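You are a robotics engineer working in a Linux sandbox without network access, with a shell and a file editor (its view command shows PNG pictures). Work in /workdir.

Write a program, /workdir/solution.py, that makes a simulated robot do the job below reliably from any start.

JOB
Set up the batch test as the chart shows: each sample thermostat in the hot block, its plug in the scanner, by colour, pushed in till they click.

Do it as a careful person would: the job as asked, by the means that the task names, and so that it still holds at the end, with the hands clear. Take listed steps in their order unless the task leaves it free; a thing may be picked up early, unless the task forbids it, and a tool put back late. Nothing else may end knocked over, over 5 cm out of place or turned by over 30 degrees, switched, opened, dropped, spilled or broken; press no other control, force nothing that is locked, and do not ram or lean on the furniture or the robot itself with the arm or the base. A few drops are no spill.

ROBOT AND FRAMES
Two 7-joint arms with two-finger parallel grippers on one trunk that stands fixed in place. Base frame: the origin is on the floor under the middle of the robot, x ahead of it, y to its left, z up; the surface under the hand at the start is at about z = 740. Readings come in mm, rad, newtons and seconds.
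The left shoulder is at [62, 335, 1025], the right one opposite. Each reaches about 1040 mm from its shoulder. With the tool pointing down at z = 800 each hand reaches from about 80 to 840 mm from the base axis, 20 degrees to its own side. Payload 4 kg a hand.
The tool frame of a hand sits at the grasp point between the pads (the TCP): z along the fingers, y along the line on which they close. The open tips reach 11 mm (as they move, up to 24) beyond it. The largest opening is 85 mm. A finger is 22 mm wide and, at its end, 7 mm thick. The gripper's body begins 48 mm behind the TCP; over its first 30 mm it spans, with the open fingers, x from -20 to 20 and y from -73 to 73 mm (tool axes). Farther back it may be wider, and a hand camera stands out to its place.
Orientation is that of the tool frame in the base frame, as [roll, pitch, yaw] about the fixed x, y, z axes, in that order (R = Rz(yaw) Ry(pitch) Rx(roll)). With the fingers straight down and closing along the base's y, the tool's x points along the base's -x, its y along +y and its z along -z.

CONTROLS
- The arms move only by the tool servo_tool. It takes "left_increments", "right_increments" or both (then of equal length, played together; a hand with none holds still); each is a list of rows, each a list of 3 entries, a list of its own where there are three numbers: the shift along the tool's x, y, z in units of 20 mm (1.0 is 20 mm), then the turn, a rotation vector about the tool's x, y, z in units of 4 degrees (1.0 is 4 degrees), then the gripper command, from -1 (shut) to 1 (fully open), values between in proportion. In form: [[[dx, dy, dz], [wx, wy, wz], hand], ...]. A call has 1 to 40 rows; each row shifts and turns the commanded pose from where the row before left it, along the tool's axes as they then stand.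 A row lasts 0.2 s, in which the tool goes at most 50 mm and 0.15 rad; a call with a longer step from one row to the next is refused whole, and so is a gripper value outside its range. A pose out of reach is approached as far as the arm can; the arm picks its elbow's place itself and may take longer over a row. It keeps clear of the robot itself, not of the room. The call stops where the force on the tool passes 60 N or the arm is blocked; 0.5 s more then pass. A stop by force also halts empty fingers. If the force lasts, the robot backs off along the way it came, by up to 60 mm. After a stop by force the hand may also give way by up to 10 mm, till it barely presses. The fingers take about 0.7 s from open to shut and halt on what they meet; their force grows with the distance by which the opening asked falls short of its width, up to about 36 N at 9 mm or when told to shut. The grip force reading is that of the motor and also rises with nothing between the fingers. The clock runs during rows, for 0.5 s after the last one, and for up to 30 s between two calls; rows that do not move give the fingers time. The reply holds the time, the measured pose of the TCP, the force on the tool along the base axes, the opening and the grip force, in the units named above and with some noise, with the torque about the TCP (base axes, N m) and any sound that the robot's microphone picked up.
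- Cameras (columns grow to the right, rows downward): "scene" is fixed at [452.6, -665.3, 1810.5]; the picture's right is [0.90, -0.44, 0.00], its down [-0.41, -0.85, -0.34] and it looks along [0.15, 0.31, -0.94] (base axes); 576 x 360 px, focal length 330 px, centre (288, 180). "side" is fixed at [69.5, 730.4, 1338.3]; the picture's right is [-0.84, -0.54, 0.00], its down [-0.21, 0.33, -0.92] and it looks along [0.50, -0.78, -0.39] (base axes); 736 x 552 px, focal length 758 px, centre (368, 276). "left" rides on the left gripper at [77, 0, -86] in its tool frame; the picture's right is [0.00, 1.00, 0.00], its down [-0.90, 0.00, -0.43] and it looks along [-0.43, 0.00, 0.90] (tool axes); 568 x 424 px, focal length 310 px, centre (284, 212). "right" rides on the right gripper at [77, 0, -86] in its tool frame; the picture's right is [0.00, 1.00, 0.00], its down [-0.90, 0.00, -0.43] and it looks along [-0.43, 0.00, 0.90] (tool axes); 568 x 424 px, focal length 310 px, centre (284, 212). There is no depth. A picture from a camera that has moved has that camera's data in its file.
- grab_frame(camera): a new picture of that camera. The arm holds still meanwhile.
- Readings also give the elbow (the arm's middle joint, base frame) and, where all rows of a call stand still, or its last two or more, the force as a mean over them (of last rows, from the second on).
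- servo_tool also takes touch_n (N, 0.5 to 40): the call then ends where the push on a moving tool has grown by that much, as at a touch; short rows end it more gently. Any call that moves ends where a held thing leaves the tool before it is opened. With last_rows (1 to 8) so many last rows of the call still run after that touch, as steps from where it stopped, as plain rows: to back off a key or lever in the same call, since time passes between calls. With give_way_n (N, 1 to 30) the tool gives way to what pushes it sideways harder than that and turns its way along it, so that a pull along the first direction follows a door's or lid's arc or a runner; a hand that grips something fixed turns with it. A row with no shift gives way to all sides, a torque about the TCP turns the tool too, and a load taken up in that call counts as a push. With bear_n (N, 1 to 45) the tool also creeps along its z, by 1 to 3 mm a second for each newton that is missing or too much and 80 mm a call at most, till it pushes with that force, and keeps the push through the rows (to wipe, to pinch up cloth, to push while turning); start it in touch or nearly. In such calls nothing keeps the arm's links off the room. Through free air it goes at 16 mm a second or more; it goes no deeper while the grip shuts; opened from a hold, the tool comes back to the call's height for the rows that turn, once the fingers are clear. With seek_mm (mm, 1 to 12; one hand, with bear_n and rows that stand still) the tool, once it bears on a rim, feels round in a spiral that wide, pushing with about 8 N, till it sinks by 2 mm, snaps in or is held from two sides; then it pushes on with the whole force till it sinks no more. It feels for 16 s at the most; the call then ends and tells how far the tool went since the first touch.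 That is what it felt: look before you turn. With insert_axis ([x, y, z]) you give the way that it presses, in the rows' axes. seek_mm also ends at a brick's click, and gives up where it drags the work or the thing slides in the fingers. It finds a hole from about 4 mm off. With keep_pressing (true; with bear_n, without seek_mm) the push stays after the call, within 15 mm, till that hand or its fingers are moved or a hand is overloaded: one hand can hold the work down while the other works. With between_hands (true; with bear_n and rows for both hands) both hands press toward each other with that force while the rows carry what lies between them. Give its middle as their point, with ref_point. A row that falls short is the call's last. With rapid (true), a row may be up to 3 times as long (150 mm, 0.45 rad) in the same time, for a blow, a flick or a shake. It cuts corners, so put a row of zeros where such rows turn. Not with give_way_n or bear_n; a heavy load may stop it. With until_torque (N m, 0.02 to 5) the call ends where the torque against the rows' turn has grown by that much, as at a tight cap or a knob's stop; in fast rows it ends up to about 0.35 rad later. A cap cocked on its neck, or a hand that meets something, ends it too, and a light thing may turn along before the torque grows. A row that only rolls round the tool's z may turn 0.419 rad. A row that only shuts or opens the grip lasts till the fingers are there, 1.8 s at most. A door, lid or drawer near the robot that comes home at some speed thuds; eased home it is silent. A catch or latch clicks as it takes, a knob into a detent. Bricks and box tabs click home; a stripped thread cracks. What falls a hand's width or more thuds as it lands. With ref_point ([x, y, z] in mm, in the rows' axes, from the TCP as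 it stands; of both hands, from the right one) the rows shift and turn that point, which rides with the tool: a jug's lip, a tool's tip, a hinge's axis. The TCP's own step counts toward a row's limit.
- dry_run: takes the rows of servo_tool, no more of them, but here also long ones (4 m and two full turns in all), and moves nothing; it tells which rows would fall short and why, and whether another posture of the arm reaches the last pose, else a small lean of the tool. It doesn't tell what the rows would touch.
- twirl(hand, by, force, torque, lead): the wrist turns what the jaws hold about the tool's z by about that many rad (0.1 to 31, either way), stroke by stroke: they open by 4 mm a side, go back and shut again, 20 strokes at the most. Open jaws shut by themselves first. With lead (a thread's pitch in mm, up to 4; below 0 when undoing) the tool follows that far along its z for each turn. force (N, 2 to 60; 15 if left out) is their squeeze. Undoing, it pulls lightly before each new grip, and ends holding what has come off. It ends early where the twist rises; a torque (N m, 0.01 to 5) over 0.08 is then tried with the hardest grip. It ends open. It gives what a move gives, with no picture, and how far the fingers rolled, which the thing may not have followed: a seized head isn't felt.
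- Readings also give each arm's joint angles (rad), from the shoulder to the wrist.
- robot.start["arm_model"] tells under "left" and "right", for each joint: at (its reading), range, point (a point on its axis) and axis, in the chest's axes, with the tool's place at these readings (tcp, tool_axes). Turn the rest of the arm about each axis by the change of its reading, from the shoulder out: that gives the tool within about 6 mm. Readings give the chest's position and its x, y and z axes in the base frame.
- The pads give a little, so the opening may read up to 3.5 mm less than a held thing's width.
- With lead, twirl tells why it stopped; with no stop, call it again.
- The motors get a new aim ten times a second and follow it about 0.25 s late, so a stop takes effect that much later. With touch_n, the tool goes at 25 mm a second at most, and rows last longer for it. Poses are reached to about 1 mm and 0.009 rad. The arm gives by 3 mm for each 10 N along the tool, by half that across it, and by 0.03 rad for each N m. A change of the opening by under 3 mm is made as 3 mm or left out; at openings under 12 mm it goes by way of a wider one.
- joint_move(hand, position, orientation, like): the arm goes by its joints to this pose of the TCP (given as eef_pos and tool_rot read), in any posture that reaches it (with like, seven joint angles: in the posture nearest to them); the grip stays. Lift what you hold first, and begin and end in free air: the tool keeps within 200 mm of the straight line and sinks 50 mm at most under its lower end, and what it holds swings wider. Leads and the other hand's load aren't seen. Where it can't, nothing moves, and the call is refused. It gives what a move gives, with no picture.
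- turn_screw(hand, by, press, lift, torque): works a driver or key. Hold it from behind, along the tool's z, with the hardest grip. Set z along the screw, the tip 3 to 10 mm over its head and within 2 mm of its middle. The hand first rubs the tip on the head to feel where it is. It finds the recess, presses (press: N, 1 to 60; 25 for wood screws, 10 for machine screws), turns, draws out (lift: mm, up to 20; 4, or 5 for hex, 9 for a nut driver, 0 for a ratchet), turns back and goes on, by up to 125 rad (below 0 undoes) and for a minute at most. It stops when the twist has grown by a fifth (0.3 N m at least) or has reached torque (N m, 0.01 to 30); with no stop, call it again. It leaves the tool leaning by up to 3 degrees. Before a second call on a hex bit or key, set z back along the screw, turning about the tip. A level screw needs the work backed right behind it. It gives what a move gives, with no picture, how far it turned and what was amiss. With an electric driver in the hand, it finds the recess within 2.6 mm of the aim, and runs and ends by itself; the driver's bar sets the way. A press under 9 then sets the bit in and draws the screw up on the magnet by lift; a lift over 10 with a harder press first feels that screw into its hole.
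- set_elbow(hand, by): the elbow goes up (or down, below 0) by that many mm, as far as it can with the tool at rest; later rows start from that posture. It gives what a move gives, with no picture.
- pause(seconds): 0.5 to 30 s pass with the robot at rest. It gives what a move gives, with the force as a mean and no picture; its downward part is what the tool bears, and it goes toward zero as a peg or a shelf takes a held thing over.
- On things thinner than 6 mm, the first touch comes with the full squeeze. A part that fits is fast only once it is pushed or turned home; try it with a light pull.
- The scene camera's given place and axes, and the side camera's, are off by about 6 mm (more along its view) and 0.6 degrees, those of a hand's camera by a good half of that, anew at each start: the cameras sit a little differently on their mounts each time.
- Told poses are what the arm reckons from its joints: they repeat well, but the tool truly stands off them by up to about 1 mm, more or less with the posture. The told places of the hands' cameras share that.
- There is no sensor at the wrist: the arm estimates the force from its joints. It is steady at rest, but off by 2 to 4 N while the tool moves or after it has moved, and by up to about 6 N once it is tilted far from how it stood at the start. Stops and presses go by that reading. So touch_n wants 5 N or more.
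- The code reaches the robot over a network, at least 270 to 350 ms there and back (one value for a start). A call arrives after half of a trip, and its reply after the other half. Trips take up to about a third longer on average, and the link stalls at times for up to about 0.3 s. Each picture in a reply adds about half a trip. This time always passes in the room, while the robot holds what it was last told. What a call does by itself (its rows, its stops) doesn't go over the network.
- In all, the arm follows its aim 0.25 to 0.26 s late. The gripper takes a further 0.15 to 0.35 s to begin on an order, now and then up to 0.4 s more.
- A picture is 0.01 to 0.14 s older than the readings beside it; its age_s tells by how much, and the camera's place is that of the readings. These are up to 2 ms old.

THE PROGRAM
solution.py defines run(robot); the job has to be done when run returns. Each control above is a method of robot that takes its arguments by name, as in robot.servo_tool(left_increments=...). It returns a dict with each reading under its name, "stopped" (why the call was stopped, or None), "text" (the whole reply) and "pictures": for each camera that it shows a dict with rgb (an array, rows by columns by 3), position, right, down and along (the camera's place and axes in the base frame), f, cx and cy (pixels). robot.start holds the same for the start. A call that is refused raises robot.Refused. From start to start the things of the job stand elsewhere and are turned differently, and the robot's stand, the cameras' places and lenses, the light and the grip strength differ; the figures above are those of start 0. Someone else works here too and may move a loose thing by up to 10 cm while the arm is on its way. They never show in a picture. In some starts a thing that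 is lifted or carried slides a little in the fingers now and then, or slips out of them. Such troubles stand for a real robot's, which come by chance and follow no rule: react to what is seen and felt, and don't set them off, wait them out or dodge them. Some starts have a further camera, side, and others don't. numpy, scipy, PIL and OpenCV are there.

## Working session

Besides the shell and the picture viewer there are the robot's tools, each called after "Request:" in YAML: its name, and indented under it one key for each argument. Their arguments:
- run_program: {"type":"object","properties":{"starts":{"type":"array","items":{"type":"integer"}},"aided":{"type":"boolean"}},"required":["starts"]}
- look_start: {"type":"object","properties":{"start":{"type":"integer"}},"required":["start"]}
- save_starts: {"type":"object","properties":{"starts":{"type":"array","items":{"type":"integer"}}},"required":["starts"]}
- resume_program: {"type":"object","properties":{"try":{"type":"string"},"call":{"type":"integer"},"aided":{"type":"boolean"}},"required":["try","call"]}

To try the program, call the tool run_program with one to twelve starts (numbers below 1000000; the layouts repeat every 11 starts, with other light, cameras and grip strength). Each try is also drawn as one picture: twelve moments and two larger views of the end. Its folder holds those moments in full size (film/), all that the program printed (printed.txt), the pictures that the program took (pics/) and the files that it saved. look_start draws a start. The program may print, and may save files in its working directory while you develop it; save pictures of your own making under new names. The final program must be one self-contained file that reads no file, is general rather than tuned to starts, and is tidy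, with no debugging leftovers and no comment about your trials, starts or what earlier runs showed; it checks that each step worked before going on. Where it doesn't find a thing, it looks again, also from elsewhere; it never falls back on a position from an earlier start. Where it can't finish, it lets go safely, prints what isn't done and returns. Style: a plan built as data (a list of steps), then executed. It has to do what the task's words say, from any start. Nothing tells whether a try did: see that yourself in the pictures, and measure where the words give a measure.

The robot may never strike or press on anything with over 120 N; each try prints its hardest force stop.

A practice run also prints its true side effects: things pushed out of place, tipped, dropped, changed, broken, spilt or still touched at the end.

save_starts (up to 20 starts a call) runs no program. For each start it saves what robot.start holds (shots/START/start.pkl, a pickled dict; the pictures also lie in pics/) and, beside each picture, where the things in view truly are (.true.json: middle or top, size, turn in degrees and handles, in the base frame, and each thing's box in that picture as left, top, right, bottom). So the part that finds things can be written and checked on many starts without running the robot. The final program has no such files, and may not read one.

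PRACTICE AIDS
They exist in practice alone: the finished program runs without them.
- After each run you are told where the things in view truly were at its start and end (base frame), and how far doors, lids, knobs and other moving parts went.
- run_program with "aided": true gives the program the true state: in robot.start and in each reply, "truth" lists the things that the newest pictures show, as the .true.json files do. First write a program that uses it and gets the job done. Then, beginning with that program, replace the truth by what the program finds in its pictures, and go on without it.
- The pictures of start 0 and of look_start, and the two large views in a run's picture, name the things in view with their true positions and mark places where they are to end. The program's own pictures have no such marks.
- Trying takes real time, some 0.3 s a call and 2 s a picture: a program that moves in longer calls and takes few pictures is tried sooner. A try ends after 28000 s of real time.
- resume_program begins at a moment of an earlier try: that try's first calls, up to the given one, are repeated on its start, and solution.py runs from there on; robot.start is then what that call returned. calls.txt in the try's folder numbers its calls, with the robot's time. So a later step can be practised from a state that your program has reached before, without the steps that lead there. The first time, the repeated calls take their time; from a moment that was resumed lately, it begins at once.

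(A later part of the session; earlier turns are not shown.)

```bash
cd /workdir && cat src/p4_bench.py
```

```text
# ----------------------------------------------------------------------------- what is known of the bench

HOVER = 85.0               # height of the last look above a grasp
CARRY_HEIGHTS = (62.0, 130.0)
SHIFT_HEIGHT = 18.0
APPROACH_GAP = 7.0         # between a nose and the panel before it is pushed in
SLACK_SPAN = 320.0         # a cord whose two boots are nearer together than this hangs slack
PATIENCE = 11.0            # the highest cost of a grip that is tried before the end is brought to a better place
PIVOT = 14.0               # an end gripped askew turns about a point this far behind the front of its body

# The fingers shut at tool, from opening to width; what they then hold has the frame held.
Grip = namedtuple("Grip", "cost tool opening width held")
# That frame is led through poses, after which the lead is expected to lie along chain.
Route = namedtuple("Route", "cost poses chain")
# The action is "take_home", "shift" (to a better place, by the body) or "draw" (the same, by the cord).
Move = namedtuple("Move", "action hand name grip route")


def block_distance(points, low, high):
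    """Distance of each point from a block that lies along the axes."""
    return np.linalg.norm(np.maximum(np.maximum(np.subtract(low, points), np.subtract(points, high)), 0), axis=-1)


def end_outline(kind):
    """Points on the body, nose and boot of an end."""
    shape = SHAPES[kind]
    body = corners(np.linspace(-shape.length, 0, 6), np.linspace(-0.5, 0.5, 4) * shape.width,
                   np.array([-0.3, 0.5]) * shape.height)
    nose = corners((shape.nose / 2, shape.nose), np.array([-1, 0, 1]) * (8 if kind == "thermostat" else 2), (2,))
    return np.vstack([body, nose, corners((-shape.length - 4, -shape.length - 8), (-2, 2), (2,))])


OUTLINES = {kind: end_outline(kind) for kind in KINDS}


def fingers_at(pose, front, bottom, tilt, width):
    """The tool's pose with the fingers shut to a width about a level frame's x axis.

    Their foremost corners lie at x = front, their lowest ones at z = bottom."""
    rotation = hand_down(yaw_of(pose), tilt)
    tips = apply(pose, (front - 11 * np.cos(tilt), 0, bottom + 11 * np.sin(tilt)))
    return frame(tips - tip_reach(width) * rotation[:, 2], rotation)


def carried(grip, poses):
    """The tool's poses that bring what it holds to these poses."""
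    return [pose @ inverse(grip.held) @ grip.tool for pose in poses]


def distances(points, others):
    """How far each of some points of the plan view is from the nearest of some others."""
    return np.abs(np.subtract.outer(np.ravel(points), np.ravel(others))).min(1, initial=999)


def nearest(points, others):
    return distances(points, others).min(initial=999)


class Bench:
    """Where the boxes, the ends and the cords were last seen."""

    def __init__(self, hot_block):
        self.panels = both_panels(hot_block)
        self.ends, self.plugged, self.courses = {}, set(), {}
        self.beneath = {name: set() for name in NAMES}         # the cords that an end is known to lie on top of
        self.cells = np.where(np.vectorize(off_boxes)(PLAN_VIEW) == PLAN_VIEW, UNSEEN, BARE)

    def place(self, point, z=0.0, yaw=0.0):
        """A level frame at a point of the plan view."""
        return self.panels["thermostat"] @ level_frame(point.real, point.imag, z, yaw)

    def point(self, pose, ahead=0.0):
        """A frame's origin, or a point on its x axis, in the plan view."""
        return complex(*apply(inverse(self.panels["thermostat"]) @ pose, (ahead, 0, 0))[:2])

    def heading(self, pose):
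        return yaw_of(inverse(self.panels["thermostat"]) @ pose)

    def socket(self, name):
        return socket_frame(self.panels[name[1]], name[1], name[0])

    def pose_of(self, name):
        """Where an end is, or None if that is not known."""
        return self.socket(name) if name in self.plugged else self.ends[name].pose if name in self.ends else None

    def note(self, picture):
        """Take in a picture; returns the loose ends that it shows well, by name."""
        solids = [box_corners(self.panels[kind], kind, 1.0) for kind in KINDS]
        solids += [end_corners(self.socket(name), name[1]) for name in self.plugged]
        scene = Scene(picture, self.panels["thermostat"], solids)
        found = scene.find_ends([name for name in NAMES if name not in self.plugged])
        found = {name: end for name, end in found.items() if self.room(end.pose[None, :3, 3]) > 0}
        for name, end in list(self.ends.items()):
            if scene.shows(end_corners(end.pose, name[1]), picture.focal):
                del self.ends[name]
        plain = {name: end for name, end in found.items() if scene.shows(end_corners(end.pose, name[1]), picture.focal)}
        for name, end in found.items():
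            if end.score + 0.25 * (name in plain) > self.ends.get(name, end._replace(score=0)).score:
                self.ends[name] = end
        seen, cells = scene.cords([*found.values(), *self.ends.values()])
        self.cells[seen] = cells[seen]
        self.cells[(cells == BARE) & (inland(PLAN_VIEW) < 0)] = UNSEEN
        self.courses.clear()
        return plain

    def foresee(self, name, chain):
        """Take a lead to lie along a chain that begins at the named end, until a picture tells better."""
        index = COLOURS.index(name[0])
        self.cells[self.cells == index] = BARE
        self.cells.flat[cell_at(evenly(chain[2:-2], 600))] = index
        for colours in self.beneath.values():
            colours.discard(name[0])
        for one, points in ((name, chain), (partner(name), chain[::-1])):
            pose = self.pose_of(one)
            if one not in self.plugged and (pose is None or abs(self.point(pose) - points[0]) > 10):
                self.ends[one], self.beneath[one] = self.end_along(one, points), set(COLOURS)
        self.courses.clear()

    def end_along(self, name, chain):
        """The end that a chain begins with, as a guess."""
        return End(name, self.place(chain[0], SHAPES[name[1]].height / 2, np.angle(chain[0] - chain[2])), 0.0)

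    def course(self, name):
        """A lead's chain from the named end on, and the colours of the cords that lie across it."""
        if name not in self.courses:
            first, last = sorted((name, partner(name)), key=lambda one: (one not in self.plugged, one not in self.ends))
            start, goal = self.pose_of(first), self.pose_of(last)
            path = follow_cord(self.cells, name[0], self.point(start, -BOOT - 3),
                               None if goal is None else self.point(goal, -BOOT - 3))
            cord = ndimage.uniform_filter1d(PLAN_VIEW.flat[path], 5, mode="nearest")
            if goal is None and inland(cord[-1]) < 10 < inland(cord[0]):         # the rest hangs over the edge
                cord = cord[:np.flatnonzero(inland(cord) > 10)[-1] + 1]
                rest = max(LINK * (LINKS - 5) - np.abs(np.diff(cord)).sum(), 10)
                cord = np.append(cord, cord[-1] - rest * (1 if cord[-1].real < BENCH_FRONT + 15 else 1j))
            cord = evenly(cord, LINKS - 4)
            front = cord[-1] + BOOT * np.exp(1j * np.angle(cord[-1] - cord[-3])) if goal is None else self.point(goal)
            chain = np.concatenate([evenly([self.point(start), cord[0]], 3)[:2], cord, evenly([cord[-1], front], 3)[1:]])
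            gaps = PLAN_VIEW.flat[path[~np.isin(self.cells.flat[path], (COLOURS.index(name[0]), UNSEEN))]]
            across = {colour for colour in set(COLOURS) - {name[0]} if np.sum(distances(self.cords([colour]), gaps) < 8) > 9}
            self.courses[first], self.courses[last] = (chain, across), (chain[::-1], across)
        return self.courses[name]

    def cords(self, colours):
        """The points of the plan view that have a cord of one of these colours on them."""
        return PLAN_VIEW[np.isin(self.cells, [COLOURS.index(colour) for colour in colours])]

    def middles(self, colour):
        """The middles of the loose ends that are not of this colour."""
        return np.array([self.point(end.pose, -8) for name, end in self.ends.items() if name[0] != colour])

    def room(self, points):
        """How far the nearest of these points is from a box, the chart or an end that is plugged in."""
        least = np.inf
        for kind, box in BOXES.items():
            local = apply(inverse(self.panels[kind]), points)
            least = min(least, block_distance(local, (0, -box.half_width, 0), (box.depth, box.half_width, BOX_HEIGHT)).min())
            low = local[(local[:, 2] < BOX_HEIGHT) & (local[:, 0] > -70)]
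            for name in self.plugged if len(low) else ():
                if name[1] == kind:
                    y, half = socket_frame(np.eye(4), kind, name[0])[1, 3], SHAPES[kind].width / 2
                    least = min(least, block_distance(low, (-BOOT - 2, y - half, 35), (0, y + half, SOCKET_HEIGHT + 6)).min())
        local = apply(inverse(self.panels["thermostat"]), points)
        local[:, 0] -= 0.45 * np.maximum(local[:, 2] - 100, 0)
        return min(least, block_distance(local, (125, -375, 0), (500, 95, 380)).min())

    def hand_room(self, tools, opening):
        """The least room of the hand in these poses."""
        return min(self.room(apply(tool, hand_points(round(opening)))) for tool in tools)

    def in_sight(self, tool, points):
        """Whether nothing fixed stands between the camera of a hand and these points."""
        camera = apply(tool, CAMERA_MOUNT)
        return self.room(np.vstack([points + (camera - points) * share for share in np.linspace(0.05, 1, 30)])) > 1.5


# ----------------------------------------------------------------------------- choosing moves

class Planner(Bench):
    """Works out how to take each end, which way to carry it, and what that would do to the others."""

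    def things_near(self, point, name, by_cord):
        """Points, with weights, on the cords and loose ends round a point, but for what is to be gripped."""
        parts = [(apply(end.pose, OUTLINES[other[1]]), 2.0) for other, end in self.ends.items()
                 if (other != name or by_cord) and abs(self.point(end.pose) - point) < 90]
        for colour in set(COLOURS) - {name[0] if by_cord else None}:
            cord = self.cords([colour])
            cord = cord[np.abs(cord - point) < 70]
            heights = np.full(len(cord), 3.2)
            for other in self.plugged:         # a cord sinks to the bench only some way from its socket
                if other[0] == colour:
                    heights = np.maximum(heights, SOCKET_HEIGHT - 0.4 * np.abs(cord - self.point(self.socket(other), -BOOT)))
            parts.append((apply(self.panels["thermostat"], np.column_stack([cord.real, cord.imag, heights])), 0.25))
        return np.vstack([points for points, _ in parts]), np.concatenate([np.full(len(points), weight) for points, weight in parts])

    @staticmethod
    def clutter(things, grip):
        """How much of these things the fingers would meet as they come down and shut."""
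        points, weights = things
        x, y, z = apply(inverse(grip.tool), points).T
        depth = tip_reach(grip.opening) - z
        lean = np.maximum(depth, 0) * np.hypot(*grip.tool[:2, 2]) / -grip.tool[2, 2]
        return weights[(x > -12.5) & (x < 12.5 + lean) & (depth > -0.6)
                       & (np.abs(y) > grip.width / 2 - 2) & (np.abs(y) < grip.opening / 2 + 11 + 0.4 * depth)].sum()

    def ranked(self, grips, things):
        """Those of some grips that keep the hand off the boxes, with the clutter added to their cost, best first."""
        grips = [grip._replace(cost=grip.cost + self.clutter(things, grip)) for grip in grips
                 if self.hand_room([grip.tool], grip.opening) > 4]
        return sorted(grips, key=lambda grip: grip.cost)

    def covered(self, end):
        """Whether another lead's cord may lie over an end's body."""
        for colour in set(COLOURS) - {end.name[0]} - self.beneath[end.name]:
            local = (self.cords([colour]) - self.point(end.pose, -13)) * np.exp(-1j * self.heading(end.pose))
            sides = local.imag[(np.abs(local.real) < 16) & (np.abs(local.imag) < 18)]
            if min(np.sum(sides > 6), np.sum(sides < -6)) > 3:
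                return True
        return False

    def grips(self, end):
        """Ways to take an end across its body, from behind, so that it can be plugged in."""
        shape, covered, options = SHAPES[end.name[1]], self.covered(end), []
        for swing, tilt, gap in itertools.product((0, 20, -20, 40, -40), range(15, 50, 5), (7, 4)):
            held = end.pose @ level_frame(-PIVOT, 0, 0, np.radians(swing)) @ frame((PIVOT, 0, 0))
            opening = 2 * (np.abs(apply(inverse(held) @ end.pose, OUTLINES[end.name[1]])[:, 1]).max() + gap)
            for rise in (0.8, 4.0) if tilt <= 25 else (0.8,):        # the higher grip passes over cords on the bench
                tool = fingers_at(held, -3, rise - shape.height / 2, np.radians(tilt), shape.width)
                cost = abs(tilt - 20) / 5 + (swing != 0) * (4 + abs(swing) / 12) + (7 - gap) / 2 + (rise > 1) * 1.5
                if swing == 0 or tilt <= 35:
                    options.append(Grip(cost + 12 * covered, tool, opening, shape.width, held))
        return self.ranked(options, self.things_near(self.point(end.pose), end.name, False))

    def shifting_grips(self, end):
        """Ways to take an end only to move it: across from either side, or from its nose to its back."""
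        shape, options = SHAPES[end.name[1]], []
        for (x, swing), tilt, gap in itertools.product(((0, 0), (-shape.length, np.pi)), (12, 25, 35, 45, 55), (7, 4)):
            tool = fingers_at(end.pose @ level_frame(x, 0, 0, swing), -3, 0.8 - shape.height / 2, np.radians(tilt), shape.width)
            options.append(Grip(tilt / 25 + (7 - gap) / 2, tool, shape.width + 2 * gap, shape.width, end.pose))
        length = shape.nose + shape.length
        for side, (tilt, front) in itertools.product((1, -1), ((12, 9), (12, 4), (25, 8), (35, 9))):
            middle = end.pose @ level_frame(shape.nose - length / 2, 0, 0, side * np.pi / 2)
            tool = fingers_at(middle, front, 0.8 - shape.height / 2, np.radians(tilt), length)
            options.append(Grip(tilt / 25 + (9 - front) / 10, tool, length + 16, length, end.pose))
        return self.ranked(options, self.things_near(self.point(end.pose), end.name, False))

    def pinches(self, name, chain, link):
        """Ways to pinch a lead's cord at a point of its chain."""
        along, options = np.angle(chain[link - 1] - chain[link + 1]), []
        for swing, flip, tilt in itertools.product((0, 25, -25, 50, -50), (0, 180), (10, 25, 40)):
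            held = self.place(chain[link], 0, along + np.radians(swing + flip))
            cost = abs(swing) / 20 + tilt / 25 + abs(self.heading(held)) / 2
            options.append(Grip(cost, fingers_at(held, 17, -0.6, np.radians(tilt), 0), 24 + abs(swing) / 5, 0, held))
        return self.ranked(options, self.things_near(chain[link], name, True))

    def crowding(self, colour, chain):
        """How ill the end that a chain begins with would lie for being taken, from 0 upward."""
        middle = (chain[0] + chain[1]) / 2
        return (3 * ramp(self.room(self.place(middle, 10)[None, :3, 3]), 85, 15) ** 2 + max(60 - inland(middle), 0) / 20
                + ramp(nearest(middle, self.middles(colour)), 55, 25) + 0.7 * ramp(nearest(middle, chain[6:]), 35, 12)
                + ramp(nearest(middle, self.cords(set(COLOURS) - {colour})), 40, 12))

    def disturbance(self, colour, shapes, heights):
        """How much a part of a lead that is dragged through these shapes would upset the loose things."""
        moving = np.abs(np.diff(shapes, axis=0)) > 3
        grounded = np.arange(shapes.shape[1]) * LINK >= 1.2 * np.reshape(heights, (-1, 1))
        swept = shapes[1:][moving & grounded]
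        cost = sum(ramp(nearest(middle, swept), 18, 8) + ramp(nearest(middle, shapes[-1]), 32, 12)
                   for middle in self.middles(colour))
        trail = shapes[1:, -1][moving[:, -1]]
        return (cost + ramp(nearest(trail, self.middles(colour)), 35, 15)
                + 0.7 * ramp(nearest(trail, self.cords(set(COLOURS) - {colour})), 14, 4))

    def route(self, name, poses):
        """What comes of leading a loose end through these poses, to rest at the last one."""
        colour, start, chain = name[0], self.ends[name].pose, self.course(name)[0]
        way, anchored = between([start] + poses, 15, 0.4), partner(name) in self.plugged
        shapes = drag(chain[2:], [self.point(step, -BOOT) for step in way], anchored)
        cost = self.disturbance(colour, shapes, [step[2, 3] - start[2, 3] for step in way])
        after = np.concatenate([[self.point(poses[-1]), self.point(poses[-1], -BOOT / 2)], shapes[-1]])
        if anchored:
            anchor = apply(self.socket(partner(name)), (-BOOT, 0, 0))
            spans = [np.linalg.norm(apply(step, (-BOOT, 0, 0)) - anchor) for step in way]
            return Route(cost + (max(spans + [SLACK_SPAN]) - max(spans[0], SLACK_SPAN)) / 8, poses, after)
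        trailed = abs(after[-1] - chain[-1])
        cost += 0.7 * ramp(nearest(after[-1], after[:-7]), 32, 12)
        return Route(cost + ramp(trailed, 10, 40) * (0.3 + self.crowding(colour, after[::-1])) + trailed / 300, poses, after)

    def reaches(self, hand, grip, poses):
        """Whether a hand can come down for a grip and lead what it holds through these poses."""
        return in_reach(hand, [shifted(grip.tool, (0, 0, HOVER + 40)), grip.tool] + carried(grip, poses))

    # ------------------------------------------------------------------ taking an end home

    def ways_home(self, name, pose):
        """Ways of an end from the bench, along a lane in front of the boxes, into its socket, as (cost, poses)."""
        start, yaw, socket = self.point(pose), self.heading(pose), self.socket(name)
        goal, middle = self.point(socket), -BOX_SPACING / 2
        outward = 20 * np.sign(start.imag - middle) * (abs(start.imag - middle) > 270)
        lanes = (-120, -75, -170) if abs(start.imag - goal.imag) > 150 else (-70, -110)
        for lane, height in itertools.product(lanes, CARRY_HEIGHTS):
            poses = [self.place(start, CARRY_HEIGHTS[0], yaw)]
            if start.real > -60 or abs(start.imag - goal.imag) > 150:
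                aside = complex(lane, start.imag + (outward if start.real > -40 else 0.35 * (goal - start).imag))
                poses += [self.place((3 * start + aside) / 4, height, yaw), self.place(aside, height, yaw)]
            poses += [self.place(goal + lane, height), self.place(goal - 50, CARRY_HEIGHTS[0]), socket]
            doubles_back = start.real > 0          # low over its own cord, it would throw a loop in it
            yield 0.05 * lanes.index(lane) + 0.2 * (doubles_back != (height > CARRY_HEIGHTS[0])), poses

    def routes_home(self, name):
        """The routes home of a loose end, the one that does least harm first."""
        routes = [(cost, self.route(name, poses)) for cost, poses in self.ways_home(name, self.ends[name].pose)]
        return sorted((route._replace(cost=route.cost + cost) for cost, route in routes), key=lambda route: route.cost)

    def move_home(self, name, hands):
        """The best way to carry a loose end to its socket, or None."""
        beyond = self.socket(name) @ frame((12, 0, 0))
        options = itertools.product(self.grips(self.ends[name]), self.routes_home(name), hands)
        for grip, route, hand in sorted(options, key=lambda o: o[0].cost + 6 * o[1].cost + 2 * hands.index(o[2])):
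            if self.reaches(hand, grip, route.poses + [beyond]):
                return Move("take_home", hand, name, grip, route)
        return None

    def within_grasp(self, end, hands):
        """Whether a hand could take an end square from where it lies, and bring it home."""
        for hand, tilt, (_, poses) in itertools.product(hands, (15, 25, 35), self.ways_home(end.name, end.pose)):
            grip = Grip(0, fingers_at(end.pose, -3, -4, np.radians(tilt), 18), 32, 18, end.pose)
            if self.hand_room([grip.tool], grip.opening) > 12 and self.reaches(hand, grip, poses):
                return True
        return False

    # ------------------------------------------------------------------ bringing an end to a better place

    def first_feasible(self, action, name, hands, options):
        """The first of these (route, grips) that a hand can do, by choice one that leaves the end within grasp."""
        promising = (option for option in options if self.within_grasp(self.end_along(name, option[0].chain), hands))
        for route, grips in itertools.chain(promising, options):
            for grip, hand in itertools.product(grips, hands):
                if (self.reaches(hand, grip, route.poses)
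                        and self.hand_room(between(carried(grip, route.poses), 30, 0.3), grip.opening) > 4):
                    return Move(action, hand, name, grip, route)
        return None

    def move_by_body(self, name, hands):
        """The best way to lift an end a little and lay it where a hand can take it properly, or None."""
        end, chain = self.ends[name], self.course(name)[0]
        grips = [grip for grip in self.shifting_grips(end) if grip.cost < 12 and any(self.reaches(hand, grip, []) for hand in hands)]
        if not grips or self.covered(end):
            return None
        start, z, routes = self.point(end.pose, -PIVOT), SHAPES[name[1]].height / 2, []
        for distance, direction, turn in itertools.product((30, 55, 80, 110), range(0, 360, 30), (0, 35, -35)):
            goal = start + distance * np.exp(1j * np.radians(direction))
            down = self.place(goal, z + 2.5, self.heading(end.pose) + np.radians(turn)) @ frame((PIVOT, 0, 0))
            if inland(goal) > 30 and self.room(end_corners(down, name[1])) > 20:
                route = self.route(name, [shifted(end.pose, (0, 0, SHIFT_HEIGHT)), shifted(down, (0, 0, SHIFT_HEIGHT)), down])
                after = route.chain
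                slack = max(abs(chain[2] - chain[8]) - abs(after[2] - chain[8]), 0)          # it would lie in a loop
                kink = abs(np.angle((after[0] - after[2]) / (after[2] - after[6])))
                cost = distance / 100 + slack / 40 + kink / 2 + 1.5 * self.crowding(name[0], after)
                routes.append(route._replace(cost=route.cost + cost))
        return self.first_feasible("shift", name, hands, [(route, grips) for route in sorted(routes, key=lambda route: route.cost)])

    def pulls(self, name, grip, link):
        """Routes for a pinched link of a lead's chain that let the named end trail to a free place."""
        colour, (chain, across), anchored = name[0], self.course(name), partner(name) in self.plugged
        tether = np.abs(np.diff(chain[link:-2])).sum() - 15 if anchored else np.inf
        for x, y in itertools.product((-70, -105, -140, -175), range(-200, 201, 50)):
            goal = complex(x, chain[link].imag + y)
            way = evenly([chain[link], goal], int(abs(goal - chain[link]) / 15) + 2)[1:]
            ahead, behind = drag(chain[link::-1], way, False), drag(chain[link:], way, anchored)
            after = np.concatenate([ahead[-1, ::-1], behind[-1, 1:]])
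            if abs(after[0] - chain[0]) > 35 and abs(goal - chain[-3]) < tether and inland(goal) > 50 and goal.imag < 440:
                cost = len(way) / 25 + link / 20 + abs(np.angle(after[0] - after[2])) / 4 + 1.5 * self.crowding(colour, after)
                cost += self.disturbance(colour, ahead, 0) + self.disturbance(colour, behind, 0)
                cost += ramp(abs(after[-1] - chain[-1]), 10, 40) * self.crowding(colour, after[::-1])
                cost += sum((6 if other in across else 0.5) * ramp(nearest(way, self.cords([other])), 25, 12)
                            for other in set(COLOURS) - {colour})
                turn = wrap(2 * (np.angle(after[link - 3] - goal) - self.heading(grip.held))) / 2      # along the trailing cord
                yaw = self.heading(grip.held) + np.clip(turn, -0.8, 0.8)
                poses = [shifted(grip.held, (0, 0, SHIFT_HEIGHT)), self.place(goal, SHIFT_HEIGHT, yaw), self.place(way[-2:][0], 3, yaw)]
                yield Route(cost + grip.cost / 5, poses, after)

    def move_by_cord(self, name, hands):
        """The best way to draw an end by its cord to where a hand can take it, or None."""
        chain, cord, options = self.course(name)[0], self.cords([name[0]]), []
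        for link in range(4, LINKS - 8):
            strays = cord[distances(cord, evenly(chain[link - 4:link + 5], 60)) > 7]          # a loop would catch a finger
            if inland(chain[link]) > 15 and nearest(chain[link], cord) < 3 and np.sum(np.abs(strays - chain[link]) < 32) < 6:
                grips = (grip for grip in self.pinches(name, chain, link) if any(self.reaches(hand, grip, []) for hand in hands))
                for grip in itertools.islice(grips, 1):
                    options += [(route, [grip]) for route in self.pulls(name, grip, link) if grip.cost < 8]
        return self.first_feasible("draw", name, hands, sorted(options, key=lambda option: option[0].cost)[:100])

    # ------------------------------------------------------------------ what to do next

    def next_move(self, name, hands, tried):
        """The move for an end, given the actions tried on it so far: home if it lies well, else to a better place."""
        if name not in self.ends:
            return None if self.pose_of(partner(name)) is None else self.move_by_cord(name, hands)
        home = self.move_home(name, hands)
        patience = PATIENCE + 5 * (len(tried) - tried.count("take_home")) - 5 * tried.count("take_home")
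        if home is not None and home.grip.cost <= patience:
            return home
        if tried.count("shift") > 2 * tried.count("draw") + 1:
            return self.move_by_cord(name, hands) or self.move_by_body(name, hands) or home
        return self.move_by_body(name, hands) or self.move_by_cord(name, hands) or home

    def untimeliness(self, colour):
        """How ill it suits to take up a lead while the other loose ones lie where they do."""
        names = [name for name in self.ends if name[0] == colour]
        if not names:
            return 20.0
        chain, across = self.course(names[0])
        others = {other: self.point(end.pose, -10) for other, end in self.ends.items() if other[0] != colour}
        on_top = {other[0] for other, middle in others.items() if other[0] in across or nearest(middle, evenly(chain, 150)) < 9}
        sockets = np.array([self.point(self.socket((colour, kind))) for kind in KINDS])
        overhung = sum(ramp(nearest(middle, np.subtract.outer(sockets, (20, 45, 70))), 75, 25) for middle in others.values())
        in_front = np.mean((chain.real < 0) & (np.abs(chain.imag + BOX_SPACING / 2) < BOX_SPACING))
        return 3 * len(on_top) + overhung - 8 * in_front + min(self.routes_home(name)[0].cost for name in names)

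    def awkwardness(self, name, hands):
        """How ill it suits to begin a lead with this end."""
        if name not in self.ends:
            return -1.0            # it has to be hauled in while the other end is still free
        home = self.move_home(name, hands)
        return self.routes_home(name)[0].cost + (1.5 if home is None else min(home.grip.cost, 20) / 20)
```

```bash
cd /workdir && cat src/p5_job.py && cat dev_tail.py
```

```text
# ----------------------------------------------------------------------------- doing the job

SAFE_HEIGHT = BENCH_HEIGHT + 150
SURVEY_SPOTS = (-110 - 20j, -110 - 300j, -70 - 530j, 90 - 530j, -70 + 240j, 90 + 250j)
ANY_SIDE = (0, 0.6, -0.6, 1.2, -1.2)
PUSH_LIMIT = 48.0
SEATED = -2.5              # an end that stands farther out of its socket than this is not home
PATIENCE = 13.0            # the highest cost of a grip that is tried before the end is drawn to a better place


def view_of(target, distance, heading, tilt):
    """The tool's pose from which its camera sees a place just ahead of the fingers."""
    rotation = hand_down(heading, tilt)
    sight = rotation @ rot(1, 0.15) @ CAMERA_LOOK
    return frame(target - distance * sight - rotation @ CAMERA_MOUNT, rotation)


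def parking_place(hand):
    side = 1 if hand == "left" else -1
    return frame((330, side * 600, 1060), hand_down(side * 0.4, 0))


class Job:
    """The actions that the plan is made of."""

    def __init__(self, robot):
        self.robot, self.bench = robot, None
        self.arms = {hand: Arm(robot, hand) for hand in HANDS}
        self.mounts = {hand: np.zeros(6) for hand in HANDS}
        self.views, self.calibrated, self.parked, self.working = [], set(), set(), "right"
        self.patience, self.draws = dict.fromkeys(NAMES, PATIENCE), dict.fromkeys(NAMES, 0)
        self.pushed_home, self.done = set(), set()

    # ------------------------------------------------------------------ getting about

    def hands(self):
        """Both hands, the one at work first."""
        return sorted(HANDS, key=lambda hand: hand != self.working)

    def travel(self, hand, pose):
        """Bring an empty hand to a pose, over the top of everything, with the other one out of the way."""
        for other in HANDS:
            if other != hand:
                self.park(other)
        self.parked.discard(hand)
        self.working = hand
        self.fly(self.arms[hand], pose)
        return self.arms[hand]

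    def fly(self, arm, pose):
        def raised(low):
            high = shifted(low, (0, 0, max(0, SAFE_HEIGHT - low[2, 3])))
            return [high, shifted(high, -max(0, self.bench.point(low).real) * self.bench.panels["plug"][:3, 0])]

        arm.ask_opening(FULL_OPENING)
        leaving, arriving = raised(arm.aim), raised(pose)[::-1] + [pose]
        short = np.linalg.norm(pose[:2, 3] - arm.aim[:2, 3]) < 60 and self.bench.hand_room(between([arm.aim, pose], 20, 0.2), FULL_OPENING) > 5
        way = [pose] if short else leaving + arriving
        if not arm.can_follow(way) or arm.move(*way):
            arm.move(*raised(arm.aim))
            arm.swing_to(arriving[0] if in_reach(arm.hand, arriving[:1]) else arriving[1])
            stopped = arm.move(*arriving[1:])
            if stopped:
                raise Trouble(f"the {arm.hand} hand did not get to its place: {stopped}")

    def park(self, hand):
        if hand not in self.parked:
            if self.bench is None:
                self.arms[hand].swing_to(parking_place(hand))
            else:
                self.fly(self.arms[hand], parking_place(hand))
            self.parked.add(hand)

    def stand_clear(self):
        for hand in HANDS:
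            self.park(hand)

    # ------------------------------------------------------------------ looking

    def find_boxes(self):
        """Place the boxes roughly from whichever cameras show them, then closely with a hand's camera."""
        self.stand_clear()
        cameras = self.robot.start["pictures"]
        pictures = [Picture(data) for data in cameras.values()]
        pictures += [Picture(self.robot.grab_frame(camera=camera)["pictures"][camera]) for camera in cameras if camera not in HANDS]
        for _, hot_block in guess_station(pictures):
            self.bench, self.views = Planner(hot_block), []
            try:
                return self.calibrate(min(HANDS, key=lambda hand: np.linalg.norm(self.bench.panels["plug"][:3, 3] - SHOULDERS[hand])))
            except Trouble:
                self.stand_clear()
        raise Trouble("the hot block and the scanner are not to be seen")

    def calibrate(self, hand):
        """Measure the boxes' places, and how the hand's camera sits, from several sides."""
        if hand in self.calibrated:
            return
        bench = self.bench
        kinds = sorted(KINDS, key=lambda kind: np.linalg.norm(bench.panels[kind][:3, 3] - SHOULDERS[hand]))
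        for kind in kinds[:1] if self.calibrated else kinds:
            panel = bench.panels[kind]
            for swing, tilts in ((55, (30, 45)), (20, (55, 45)), (-20, (55, 45)), (-55, (30, 45)), (0, (15, 25, 35))):
                poses = [view_of(apply(panel, (0, y, 80)), 200, yaw_of(panel) + np.radians(swing), np.radians(tilt))
                         for y in (0, 50, -50) for tilt in tilts]
                pose = next((pose for pose in poses if in_reach(hand, [pose])), None)
                if pose is not None and (kind == kinds[0] or abs(swing) == 20):
                    self.views.append((hand, self.travel(hand, pose).picture()))
        panels, mounts = bench.panels, self.mounts
        for search in (16, 6, 3):
            panels, mounts, marks, misfit = adjust_station(self.views, panels, mounts, search)
        print(" calibration", hand, marks, round(misfit, 2), np.round(mounts[hand], 1), [np.round([*panel[:3, 3], np.degrees(yaw_of(panel))], 2) for panel in panels.values()])  # dev
        if misfit > 0.8 or min(marks.values()) < 8:
            raise Trouble("the labels of the boxes are not where they were expected")
        bench.panels, self.mounts = panels, mounts
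        self.calibrated.add(hand)

    def picture_from(self, hand, pose):
        self.calibrate(hand)
        return self.travel(hand, pose).picture().correct(self.mounts[hand])

    def picture_of(self, target, distance, swings, tilts, hands):
        """A picture of a place by the first of these hands that can get a clear sight of it, or None."""
        heading = yaw_of(self.bench.panels["thermostat"])
        for hand, tilt, swing in itertools.product(hands, tilts, swings):
            pose = view_of(target, distance, heading + swing, np.radians(tilt))
            if in_reach(hand, [pose]) and self.bench.hand_room([pose], FULL_OPENING) > 15 and self.bench.in_sight(pose, target):
                return self.picture_from(hand, pose)
        return None

    def look_at(self, point, distance, swings=ANY_SIDE, hands=None):
        """Look down on a point of the plan view; returns the loose ends that are seen well."""
        target = self.bench.place(point)[:3, 3]
        hands = hands or sorted(HANDS, key=lambda hand: np.linalg.norm(target - SHOULDERS[hand]) - 200 * (hand == self.working))
        picture = self.picture_of(target, distance, swings, (20, 30, 10, 40, 50), hands)
        return self.bench.note(picture) if picture else {}

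    def survey(self):
        """Map the leads."""
        for spot in SURVEY_SPOTS:
            self.look_at(spot, 300)

    def search(self, name):
        """Look for a loose end: from several sides where its cord leads, then all over the bench."""
        bench = self.bench
        for swings in (ANY_SIDE, (1.0, 1.5), (-1.0, -1.5)):
            if name not in bench.ends and bench.pose_of(partner(name)) is not None:
                tip = off_boxes(bench.course(name)[0][1])
                self.look_at(tip + 10 * np.exp(1j * np.angle(tip - complex(500, -BOX_SPACING / 2))), 250, swings)
        for spot in SURVEY_SPOTS:
            if name not in bench.ends:
                self.look_at(spot, 280)

    def depths(self, kind, colours, swings=(0, 0.25, -0.25)):
        """How far the ends of these colours stand out of their sockets (below 0); None for an empty socket."""
        sockets = {colour: self.bench.socket((colour, kind)) for colour in colours}
        target = np.mean([apply(socket, (-15, 0, 12)) for socket in sockets.values()], axis=0)
        picture = self.picture_of(target, 185, swings, (30, 25, 35, 40), self.hands())
        if picture is None:
            raise Trouble(f"no hand can look at the {BOXES[kind].name}")
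        self.bench.note(picture)
        scene = Scene(picture, self.bench.panels["thermostat"])
        fits = {colour: scene.slide_fit((colour, kind), socket, -13, 3) for colour, socket in sockets.items()}
        print(" depths", kind, {colour: (float(depth), round(float(score), 2)) for colour, (depth, score) in fits.items()})  # dev
        return {colour: depth if score > 0.13 else None for colour, (depth, score) in fits.items()}

    def depth(self, name):
        """The same for one end; a bad result is checked from another side."""
        for swings in ((0, 0.25, -0.25), (0.4, -0.4, 0)):
            depth = self.depths(name[1], name[:1], swings)[name[0]]
            if depth is not None and depth > SEATED:
                break
        return depth

    # ------------------------------------------------------------------ handling a lead

    def confirm(self, move, fussy):
        """Look closely at what a move is to grip.  Returns the move brought up to date, or None if it no longer fits."""
        bench, name, grip = self.bench, move.name, move.grip
        hover, was = shifted(grip.tool, (0, 0, HOVER)), bench.ends.get(name)
        spots = end_corners(was.pose, name[1]) if move.home else apply(grip.held, corners((-8, 8), (-8, 8), (2,)))
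        clutter = bench.clutter(bench.things_near(bench.point(grip.held), name, move.home), grip.tool, grip.opening, 13)
        if bench.in_sight(hover, spots):
            seen = bench.note(self.picture_from(move.hand, hover))
        else:
            seen = self.look_at(bench.point(grip.held, -10), 200, ANY_SIDE + (1.8, -1.8), [move.hand])
        if move.home:
            if name not in seen:
                bench.ends.pop(name, None)
                self.look_at(bench.point(was.pose), 280)
                return None
            change = seen[name].pose @ inverse(was.pose)
            if abs(bench.point(seen[name].pose, -PIVOT) - bench.point(was.pose, -PIVOT)) > 12 or abs(yaw_of(change)) > 0.25:
                return None
            grip = grip._replace(tool=change @ grip.tool, held=change @ grip.held)
        elif nearest(bench.point(grip.held), bench.cords([name[0]])) > 4:
            return None
        clutter -= bench.clutter(bench.things_near(bench.point(grip.held), name, move.home), grip.tool, grip.opening, 13)
        if (fussy and clutter < -2) or bench.hand_room([grip.tool], grip.opening) < 2:
            return None
        return move._replace(grip=grip)

    def line_up(self, name):
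        """Choose the next move for an end and hover over it, once a look has confirmed it."""
        for attempt in range(6):
            self.search(name)
            move = self.bench.next_move(name, self.hands(), self.patience[name])
            if move is None:
                raise Trouble("no hand can get at it" if name in self.bench.ends else "it is nowhere to be seen")
            print(" ", name, "plan", move.hand, "home" if move.home else "DRAW", np.round(self.bench.point(move.grip.held)), "heading %.0f" % np.degrees(self.bench.heading(move.grip.held)), "tilt %.0f" % np.degrees(np.arccos(-move.grip.tool[2, 2])), "opening %.0f cost %.1f route %.2f" % (move.grip.opening, move.grip.cost, move.route.cost), np.round([self.bench.point(p) for p in move.route.poses[1:-1]]), "z %.0f" % (move.route.poses[1][2, 3] - 740))  # dev
            move = self.confirm(move, fussy=attempt < 3)
            if move is not None:
                hover = shifted(move.grip.tool, (0, 0, HOVER))
                arm = self.arms[move.hand]
                if np.linalg.norm(arm.aim[:3, 3] - hover[:3, 3]) > 20 or np.linalg.norm(turn_between(arm.aim, hover)) > 0.3:
                    self.travel(move.hand, hover)
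                way = [move.grip.tool] + carried(move.grip, move.route.poses)
                if not arm.can_follow(way):
                    arm.swing_to(hover)
                if arm.can_follow(way):
                    return move
                self.patience[name] -= 7
        raise Trouble("it does not stay in sight and in reach")

    def shut_on(self, arm, grip):
        """Come down from above and shut the fingers."""
        arm.set_opening(grip.opening)
        stopped = arm.move(shifted(grip.tool, (0, 0, 45)), shifted(grip.tool, (0, 0, 16)), step=15)
        if not stopped:
            arm.move(grip.tool, step=4, touch_n=8)
        if arm.pose[2, 3] > grip.tool[2, 3] + 2.5:
            raise Trouble("the fingers met something on the way down")
        arm.set_opening(0)

    def let_go(self, arm, opening):
        """Open the fingers and draw them back and up."""
        arm.set_opening(opening)
        back = arm.aim @ frame((0, 0, -15))
        arm.move(back, shifted(back, (0, 0, 60)), step=15)

    def draw(self, move):
        """Pinch the cord and pull it, so that the end trails to a free place."""
        arm = self.arms[move.hand]
        self.patience[move.name] += 10
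        try:
            self.shut_on(arm, move.grip)
            if arm.opening > 7:
                raise Trouble(f"the fingers shut to {arm.opening:.1f} mm on its cord")
            stopped = arm.move(*carried(move.grip, move.route.poses), step=12)
            print("  drawn", stopped, arm.opening, arm.force)  # dev
        finally:
            self.let_go(arm, max(arm.opening + 8, 22))
        self.bench.foresee(move.name, move.route.chain)
        self.look_at(move.route.chain[2], 280)
        if stopped:
            raise Trouble(f"drawing its cord: {stopped}")

    def pick_up(self, arm, name, grip):
        """Grip an end by its body.  Returns the grip as it came out."""
        self.shut_on(arm, grip)
        if not -2.7 < arm.opening - SHAPES[name[1]].width < 1.5:
            raise Trouble(f"the fingers shut to {arm.opening:.1f} mm on it")
        aside = (inverse(arm.pose) @ grip.held)[1, 3]
        return grip._replace(tool=shifted(arm.pose, aside * arm.pose[:3, 1]))

    def carry(self, arm, name, grip, poses):
        """Lead a held end through poses, then look whether it has slid.  Returns the grip as it is now."""
        for part in (poses[:1], poses[1:]):
            stopped = arm.move(*carried(grip, part), step=20, turn=0.1)
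            if stopped or arm.opening < 6:
                raise Trouble(f"carrying it: {stopped or 'it slipped out'}")
        scene = Scene(arm.picture().correct(self.mounts[arm.hand]), self.bench.panels["thermostat"])
        ahead, score = scene.slide_fit(name, arm.pose @ inverse(grip.tool) @ grip.held, -12, 12)
        print("  in hand", ahead, round(score, 2), arm.opening, arm.force)  # dev
        return grip._replace(held=grip.held @ frame((ahead, 0, 0))) if score > 0.1 and abs(ahead) > 1.5 else grip

    def press(self, arm, axis, home, rim):
        """Push toward the tool's pose home, in short steps that give way sideways, till it clicks or goes no farther.

        Returns how far the tool got past home (below 0: short of it)."""
        for _ in range(22):
            depth, force = axis[:3, 0] @ (arm.pose[:3, 3] - home[:3, 3]), axis[:3, :3].T @ arm.force
            print("   push", np.round(axis[:3, :3].T @ (arm.pose[:3, 3] - home[:3, 3]), 1), np.round(force, 1), arm.opening, arm.clicked)  # dev
            if arm.clicked or depth > 3 or -force[0] > (20 if depth < rim else PUSH_LIMIT):
                break
            ease = np.sign(force[1:]) * np.maximum(np.abs(force[1:]) - 2, 0) / 5
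            arm.move(shifted(arm.aim, axis[:3, :3] @ (3, *np.clip(ease, -1.5, 1.5))), step=2, loaded=True)
        arm.move(arm.pose, step=5, loaded=True)
        return depth

    def insert(self, arm, name, grip):
        """Push the held end into its socket, feeling for the socket if the nose meets its rim."""
        socket, nose = self.bench.socket(name), SHAPES[name[1]].nose
        home, = carried(grip, [socket @ frame((0, 0, 0.3))])
        stopped = arm.move(shifted(home, -(nose + APPROACH_GAP) * socket[:3, 0]), step=10)
        if stopped:
            raise Trouble(f"bringing it before its socket: {stopped}")
        arm.clicked = False
        arm.move(shifted(home, -(nose + 2) * socket[:3, 0]), step=3)
        arm.move(shifted(home, -(nose - 4) * socket[:3, 0]), step=2, loaded=True)
        if self.press(arm, socket, home, 2.5 - nose) < 2.5 - nose and not arm.clicked:
            arm.seek(socket[:3, 0])
            if socket[:3, 0] @ (arm.pose[:3, 3] - home[:3, 3]) < 4 - nose and not arm.clicked:
                raise Trouble("its nose did not find the socket")

    def put_down(self, arm, grip):
        """Lay whatever the fingers hold on the bench, away from the panels."""
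        pose = arm.pose @ inverse(grip.tool) @ grip.held
        point, height = self.bench.point(pose), pose[2, 3] - BENCH_HEIGHT
        if arm.opening > 6 and height > 15:
            if off_boxes(point + 90) != point + 90 and point.real < 15:
                point = complex(-120, point.imag)
            arm.move(*carried(grip, [self.bench.place(point, z, self.bench.heading(pose)) for z in (height, 22)]), step=15)
            arm.move(shifted(arm.aim, (0, 0, -15)), step=4, touch_n=6)
        return point

    def take_home(self, move):
        """Carry an end to its socket and push it in."""
        arm, name, grip = self.arms[move.hand], move.name, move.grip
        self.patience[name] -= 7
        try:
            grip = self.pick_up(arm, name, grip)
            grip = self.carry(arm, name, grip, move.route.poses[:-1])
            self.insert(arm, name, grip)
        except Trouble:
            point = self.put_down(arm, grip)
            self.let_go(arm, max(arm.opening + 8, grip.opening))
            del self.bench.ends[name]
            self.look_at(point, 280)
            raise
        if arm.clicked:
            self.pushed_home.add(name)
        self.let_go(arm, SHAPES[name[1]].width + 10)
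        del self.bench.ends[name]
        self.bench.plugged.add(name)
        self.bench.foresee(name, move.route.chain)

    def push_from_behind(self, name, depth):
        """Shut the fingers round the boot of an end that stands in its socket, and push on the back of its body."""
        socket, shape = self.bench.socket(name), SHAPES[name[1]]
        for hand, tilt in itertools.product(self.hands(), np.radians((20, 30, 40))):
            home = fingers_at(socket, -shape.length, -1 - 22 * np.sin(tilt), tilt, 6)
            start = shifted(home, (depth - 2.5) * socket[:3, 0])
            if in_reach(hand, [shifted(start, (0, 0, HOVER)), start, shifted(home, 15 * socket[:3, 0])]):
                self.calibrate(hand)
                arm = self.travel(hand, shifted(start, (0, 0, HOVER)))
                arm.clicked = False
                arm.set_opening(26)
                if not (arm.move(shifted(start, (0, 0, 25)), step=15) or arm.move(start, step=4, touch_n=8)):
                    arm.set_opening(4)
                    self.press(arm, socket, home, -99)
                    if arm.clicked:
                        self.pushed_home.add(name)
                self.let_go(arm, 24)
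                return
        raise Trouble("no hand can get behind it")

    # ------------------------------------------------------------------ the steps for a lead

    def connect(self, colour):
        """Size up a lead; returns the steps that free its ends or plug them in, in the better order."""
        names = [(colour, kind) for kind in KINDS]
        for name in names:
            self.search(name)
        moves = [self.bench.next_move(name, self.hands(), self.patience[name]) for name in names]
        moves = sorted(filter(None, moves), key=self.bench.awkwardness)
        for move in moves:
            if not move.home and self.draws[move.name] < 3:
                return [Step("free", (move.name,)), Step("connect", (colour,))]
        first = moves[0].name if moves else names[0]
        return [Step("plug_in", (first,)), Step("plug_in", (partner(first),))]

    def free(self, name):
        """Draw an end to a better place, if a closer look bears out that it needs it."""
        self.draws[name] += 1
        move = self.line_up(name)
        if not move.home:
            self.draw(move)

    def plug_in(self, name):
        """Get one end into its socket, so that it is heard to click and seen to be home."""
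        for _ in range(4):
            if name not in self.bench.plugged:
                move = self.line_up(name)
                (self.take_home if move.home else self.draw)(move)
        if name not in self.bench.plugged:
            raise Trouble("it could not be drawn to where a hand can take it")
        for pushes_left in (2, 1, 0):
            depth = self.depth(name)
            if depth is None:
                self.bench.plugged.remove(name)
                self.pushed_home.discard(name)
                raise Trouble("it did not stay in its socket")
            if name in self.pushed_home and depth > SEATED:
                self.done.add(name)
                return
            if pushes_left:
                self.push_from_behind(name, depth)
        raise Trouble("it does not click")

    def inspect(self):
        """See that every end is home; returns the steps that put the others right."""
        for kind in KINDS:
            for colour, depth in self.depths(kind, COLOURS).items():
                if (colour, kind) in self.done and (depth is None or depth < SEATED):
                    print("INSPECT", colour, kind, depth)  # dev
                    self.done.remove((colour, kind))
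        return [Step("plug_in", (name,)) for name in NAMES if name not in self.done]


# ----------------------------------------------------------------------------- the plan

Step = namedtuple("Step", "action arguments failures", defaults=((), 0))
ATTEMPTS = 3


def make_plan():
    return ([Step("find_boxes"), Step("survey")]
            + [Step("connect", (colour,)) for colour in COLOURS]
            + [Step("inspect"), Step("inspect"), Step("stand_clear")])


def take_next(plan, job):
    """The next step.  The leads may be connected in any order, so the one that suits best goes first."""
    leads = list(itertools.takewhile(lambda step: step.action == "connect", plan))
    step = min(leads, key=lambda step: job.bench.untimeliness(*step.arguments), default=plan[0])
    print(" order", step, [(s.arguments[0][0], round(float(job.bench.untimeliness(*s.arguments)), 2)) for s in leads])  # dev
    plan.remove(step)
    return step


def run(robot):
    job, plan = Job(robot), make_plan()
    while plan:
        step = take_next(plan, job)
        try:
            plan[:0] = getattr(job, step.action)(*step.arguments) or []
        except (Trouble, robot.Refused) as trouble:
            print(f"{step.action} {' '.join(np.ravel(step.arguments))}: {trouble}")
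            if step.failures + 1 < ATTEMPTS:
                plan.insert(0, step._replace(failures=step.failures + 1))
            elif step.action == "find_boxes":
                plan = plan[-1:]
    missing = [" ".join(name) for name in NAMES if name not in job.done]
    print("Not done: " + ", ".join(missing) if missing else "All twelve ends are plugged in.")


# ============================================================================= development only
import pickle as _pickle, sys as _sys, traceback as _traceback
_plain_run = run


class _Logged:
    def __init__(self, robot):
        self._robot, self.start, self.Refused, self.n, self.pics, self.log = robot, robot.start, robot.Refused, 0, 0, []

    def __getattr__(self, name):
        def call(**k):
            reply = getattr(self._robot, name)(**k)
            self.n += 1
            names, f = [], _sys._getframe(1)
            while f and f.f_code.co_name != "run":
                names.append(f.f_code.co_name); f = f.f_back
            self.log.append((self.n, name, names[::-1], k, {a: b for a, b in reply.items() if a not in ("pictures", "text")}))
            hand = k.get("hand") or k.get("camera") or ("left" if "left_increments" in k else "right")
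            if name == "dry_run":
                if "every row" not in reply["text"]:
                    print("   .%d dry_run" % self.n, names[1], reply["text"][:260])
            elif name == "grab_frame":
                self.pics += 1
                pic = dict(reply["pictures"][k["camera"]]); pic["state"] = self.log[-1][4]; pic["names"] = names; pic["hand"] = hand
                job = _JOB[0]
                if job.bench is not None:
                    pic["job"] = dict(panels=job.bench.panels, mounts=job.mounts, plugged=set(job.bench.plugged), ends={a: tuple(b) for a, b in job.bench.ends.items()})
                pic["rgb"] = cv2.imencode(".png", np.asarray(pic["rgb"]))[1]
                _pickle.dump(pic, open("p%03d.pkl" % self.n, "wb"))
                print("   .%d picture" % self.n, hand, "/".join(names[::-1][:4]), reply.get("time"))
            elif reply.get("stopped") or reply.get("heard") or name == "joint_move" or "pick_up" in names[:3] and "set_opening" in names:
                print("   .%d" % self.n, name, hand, "/".join(names[::-1]), reply.get("time"), reply.get(hand + "_eef_pos"), reply.get(hand + "_opening"),
                      reply.get(hand + "_joint angles") if name == "joint_move" else reply.get(hand + "_wrist_force"), str(reply.get("stopped"))[:150], reply.get("heard"))
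            return reply
        return call


_JOB = []
_plain_init = Job.__init__


def _init(self, robot):
    _JOB[:] = [self]
    _plain_init(self, robot)


Job.__init__ = _init


def run(robot):
    np.set_printoptions(suppress=True, linewidth=200)
    logged = _Logged(robot)
    out, _sys.stdout = _sys.stdout, open("dev.txt", "w", buffering=1)
    try:
        _plain_run(logged)
    except Exception:
        print("CRASH", _traceback.format_exc())
    finally:
        _sys.stdout.close()
        _sys.stdout = out
        _pickle.dump(logged.log, open("log.pkl", "wb"))
        text = open("dev.txt").read()
        lines = [line[:110] for line in text.split("\n") if line and line[0] not in " ."]
        print("\n".join(lines[-8:]), text[text.find("CRASH"):][-500:] if "CRASH" in text else "")
```

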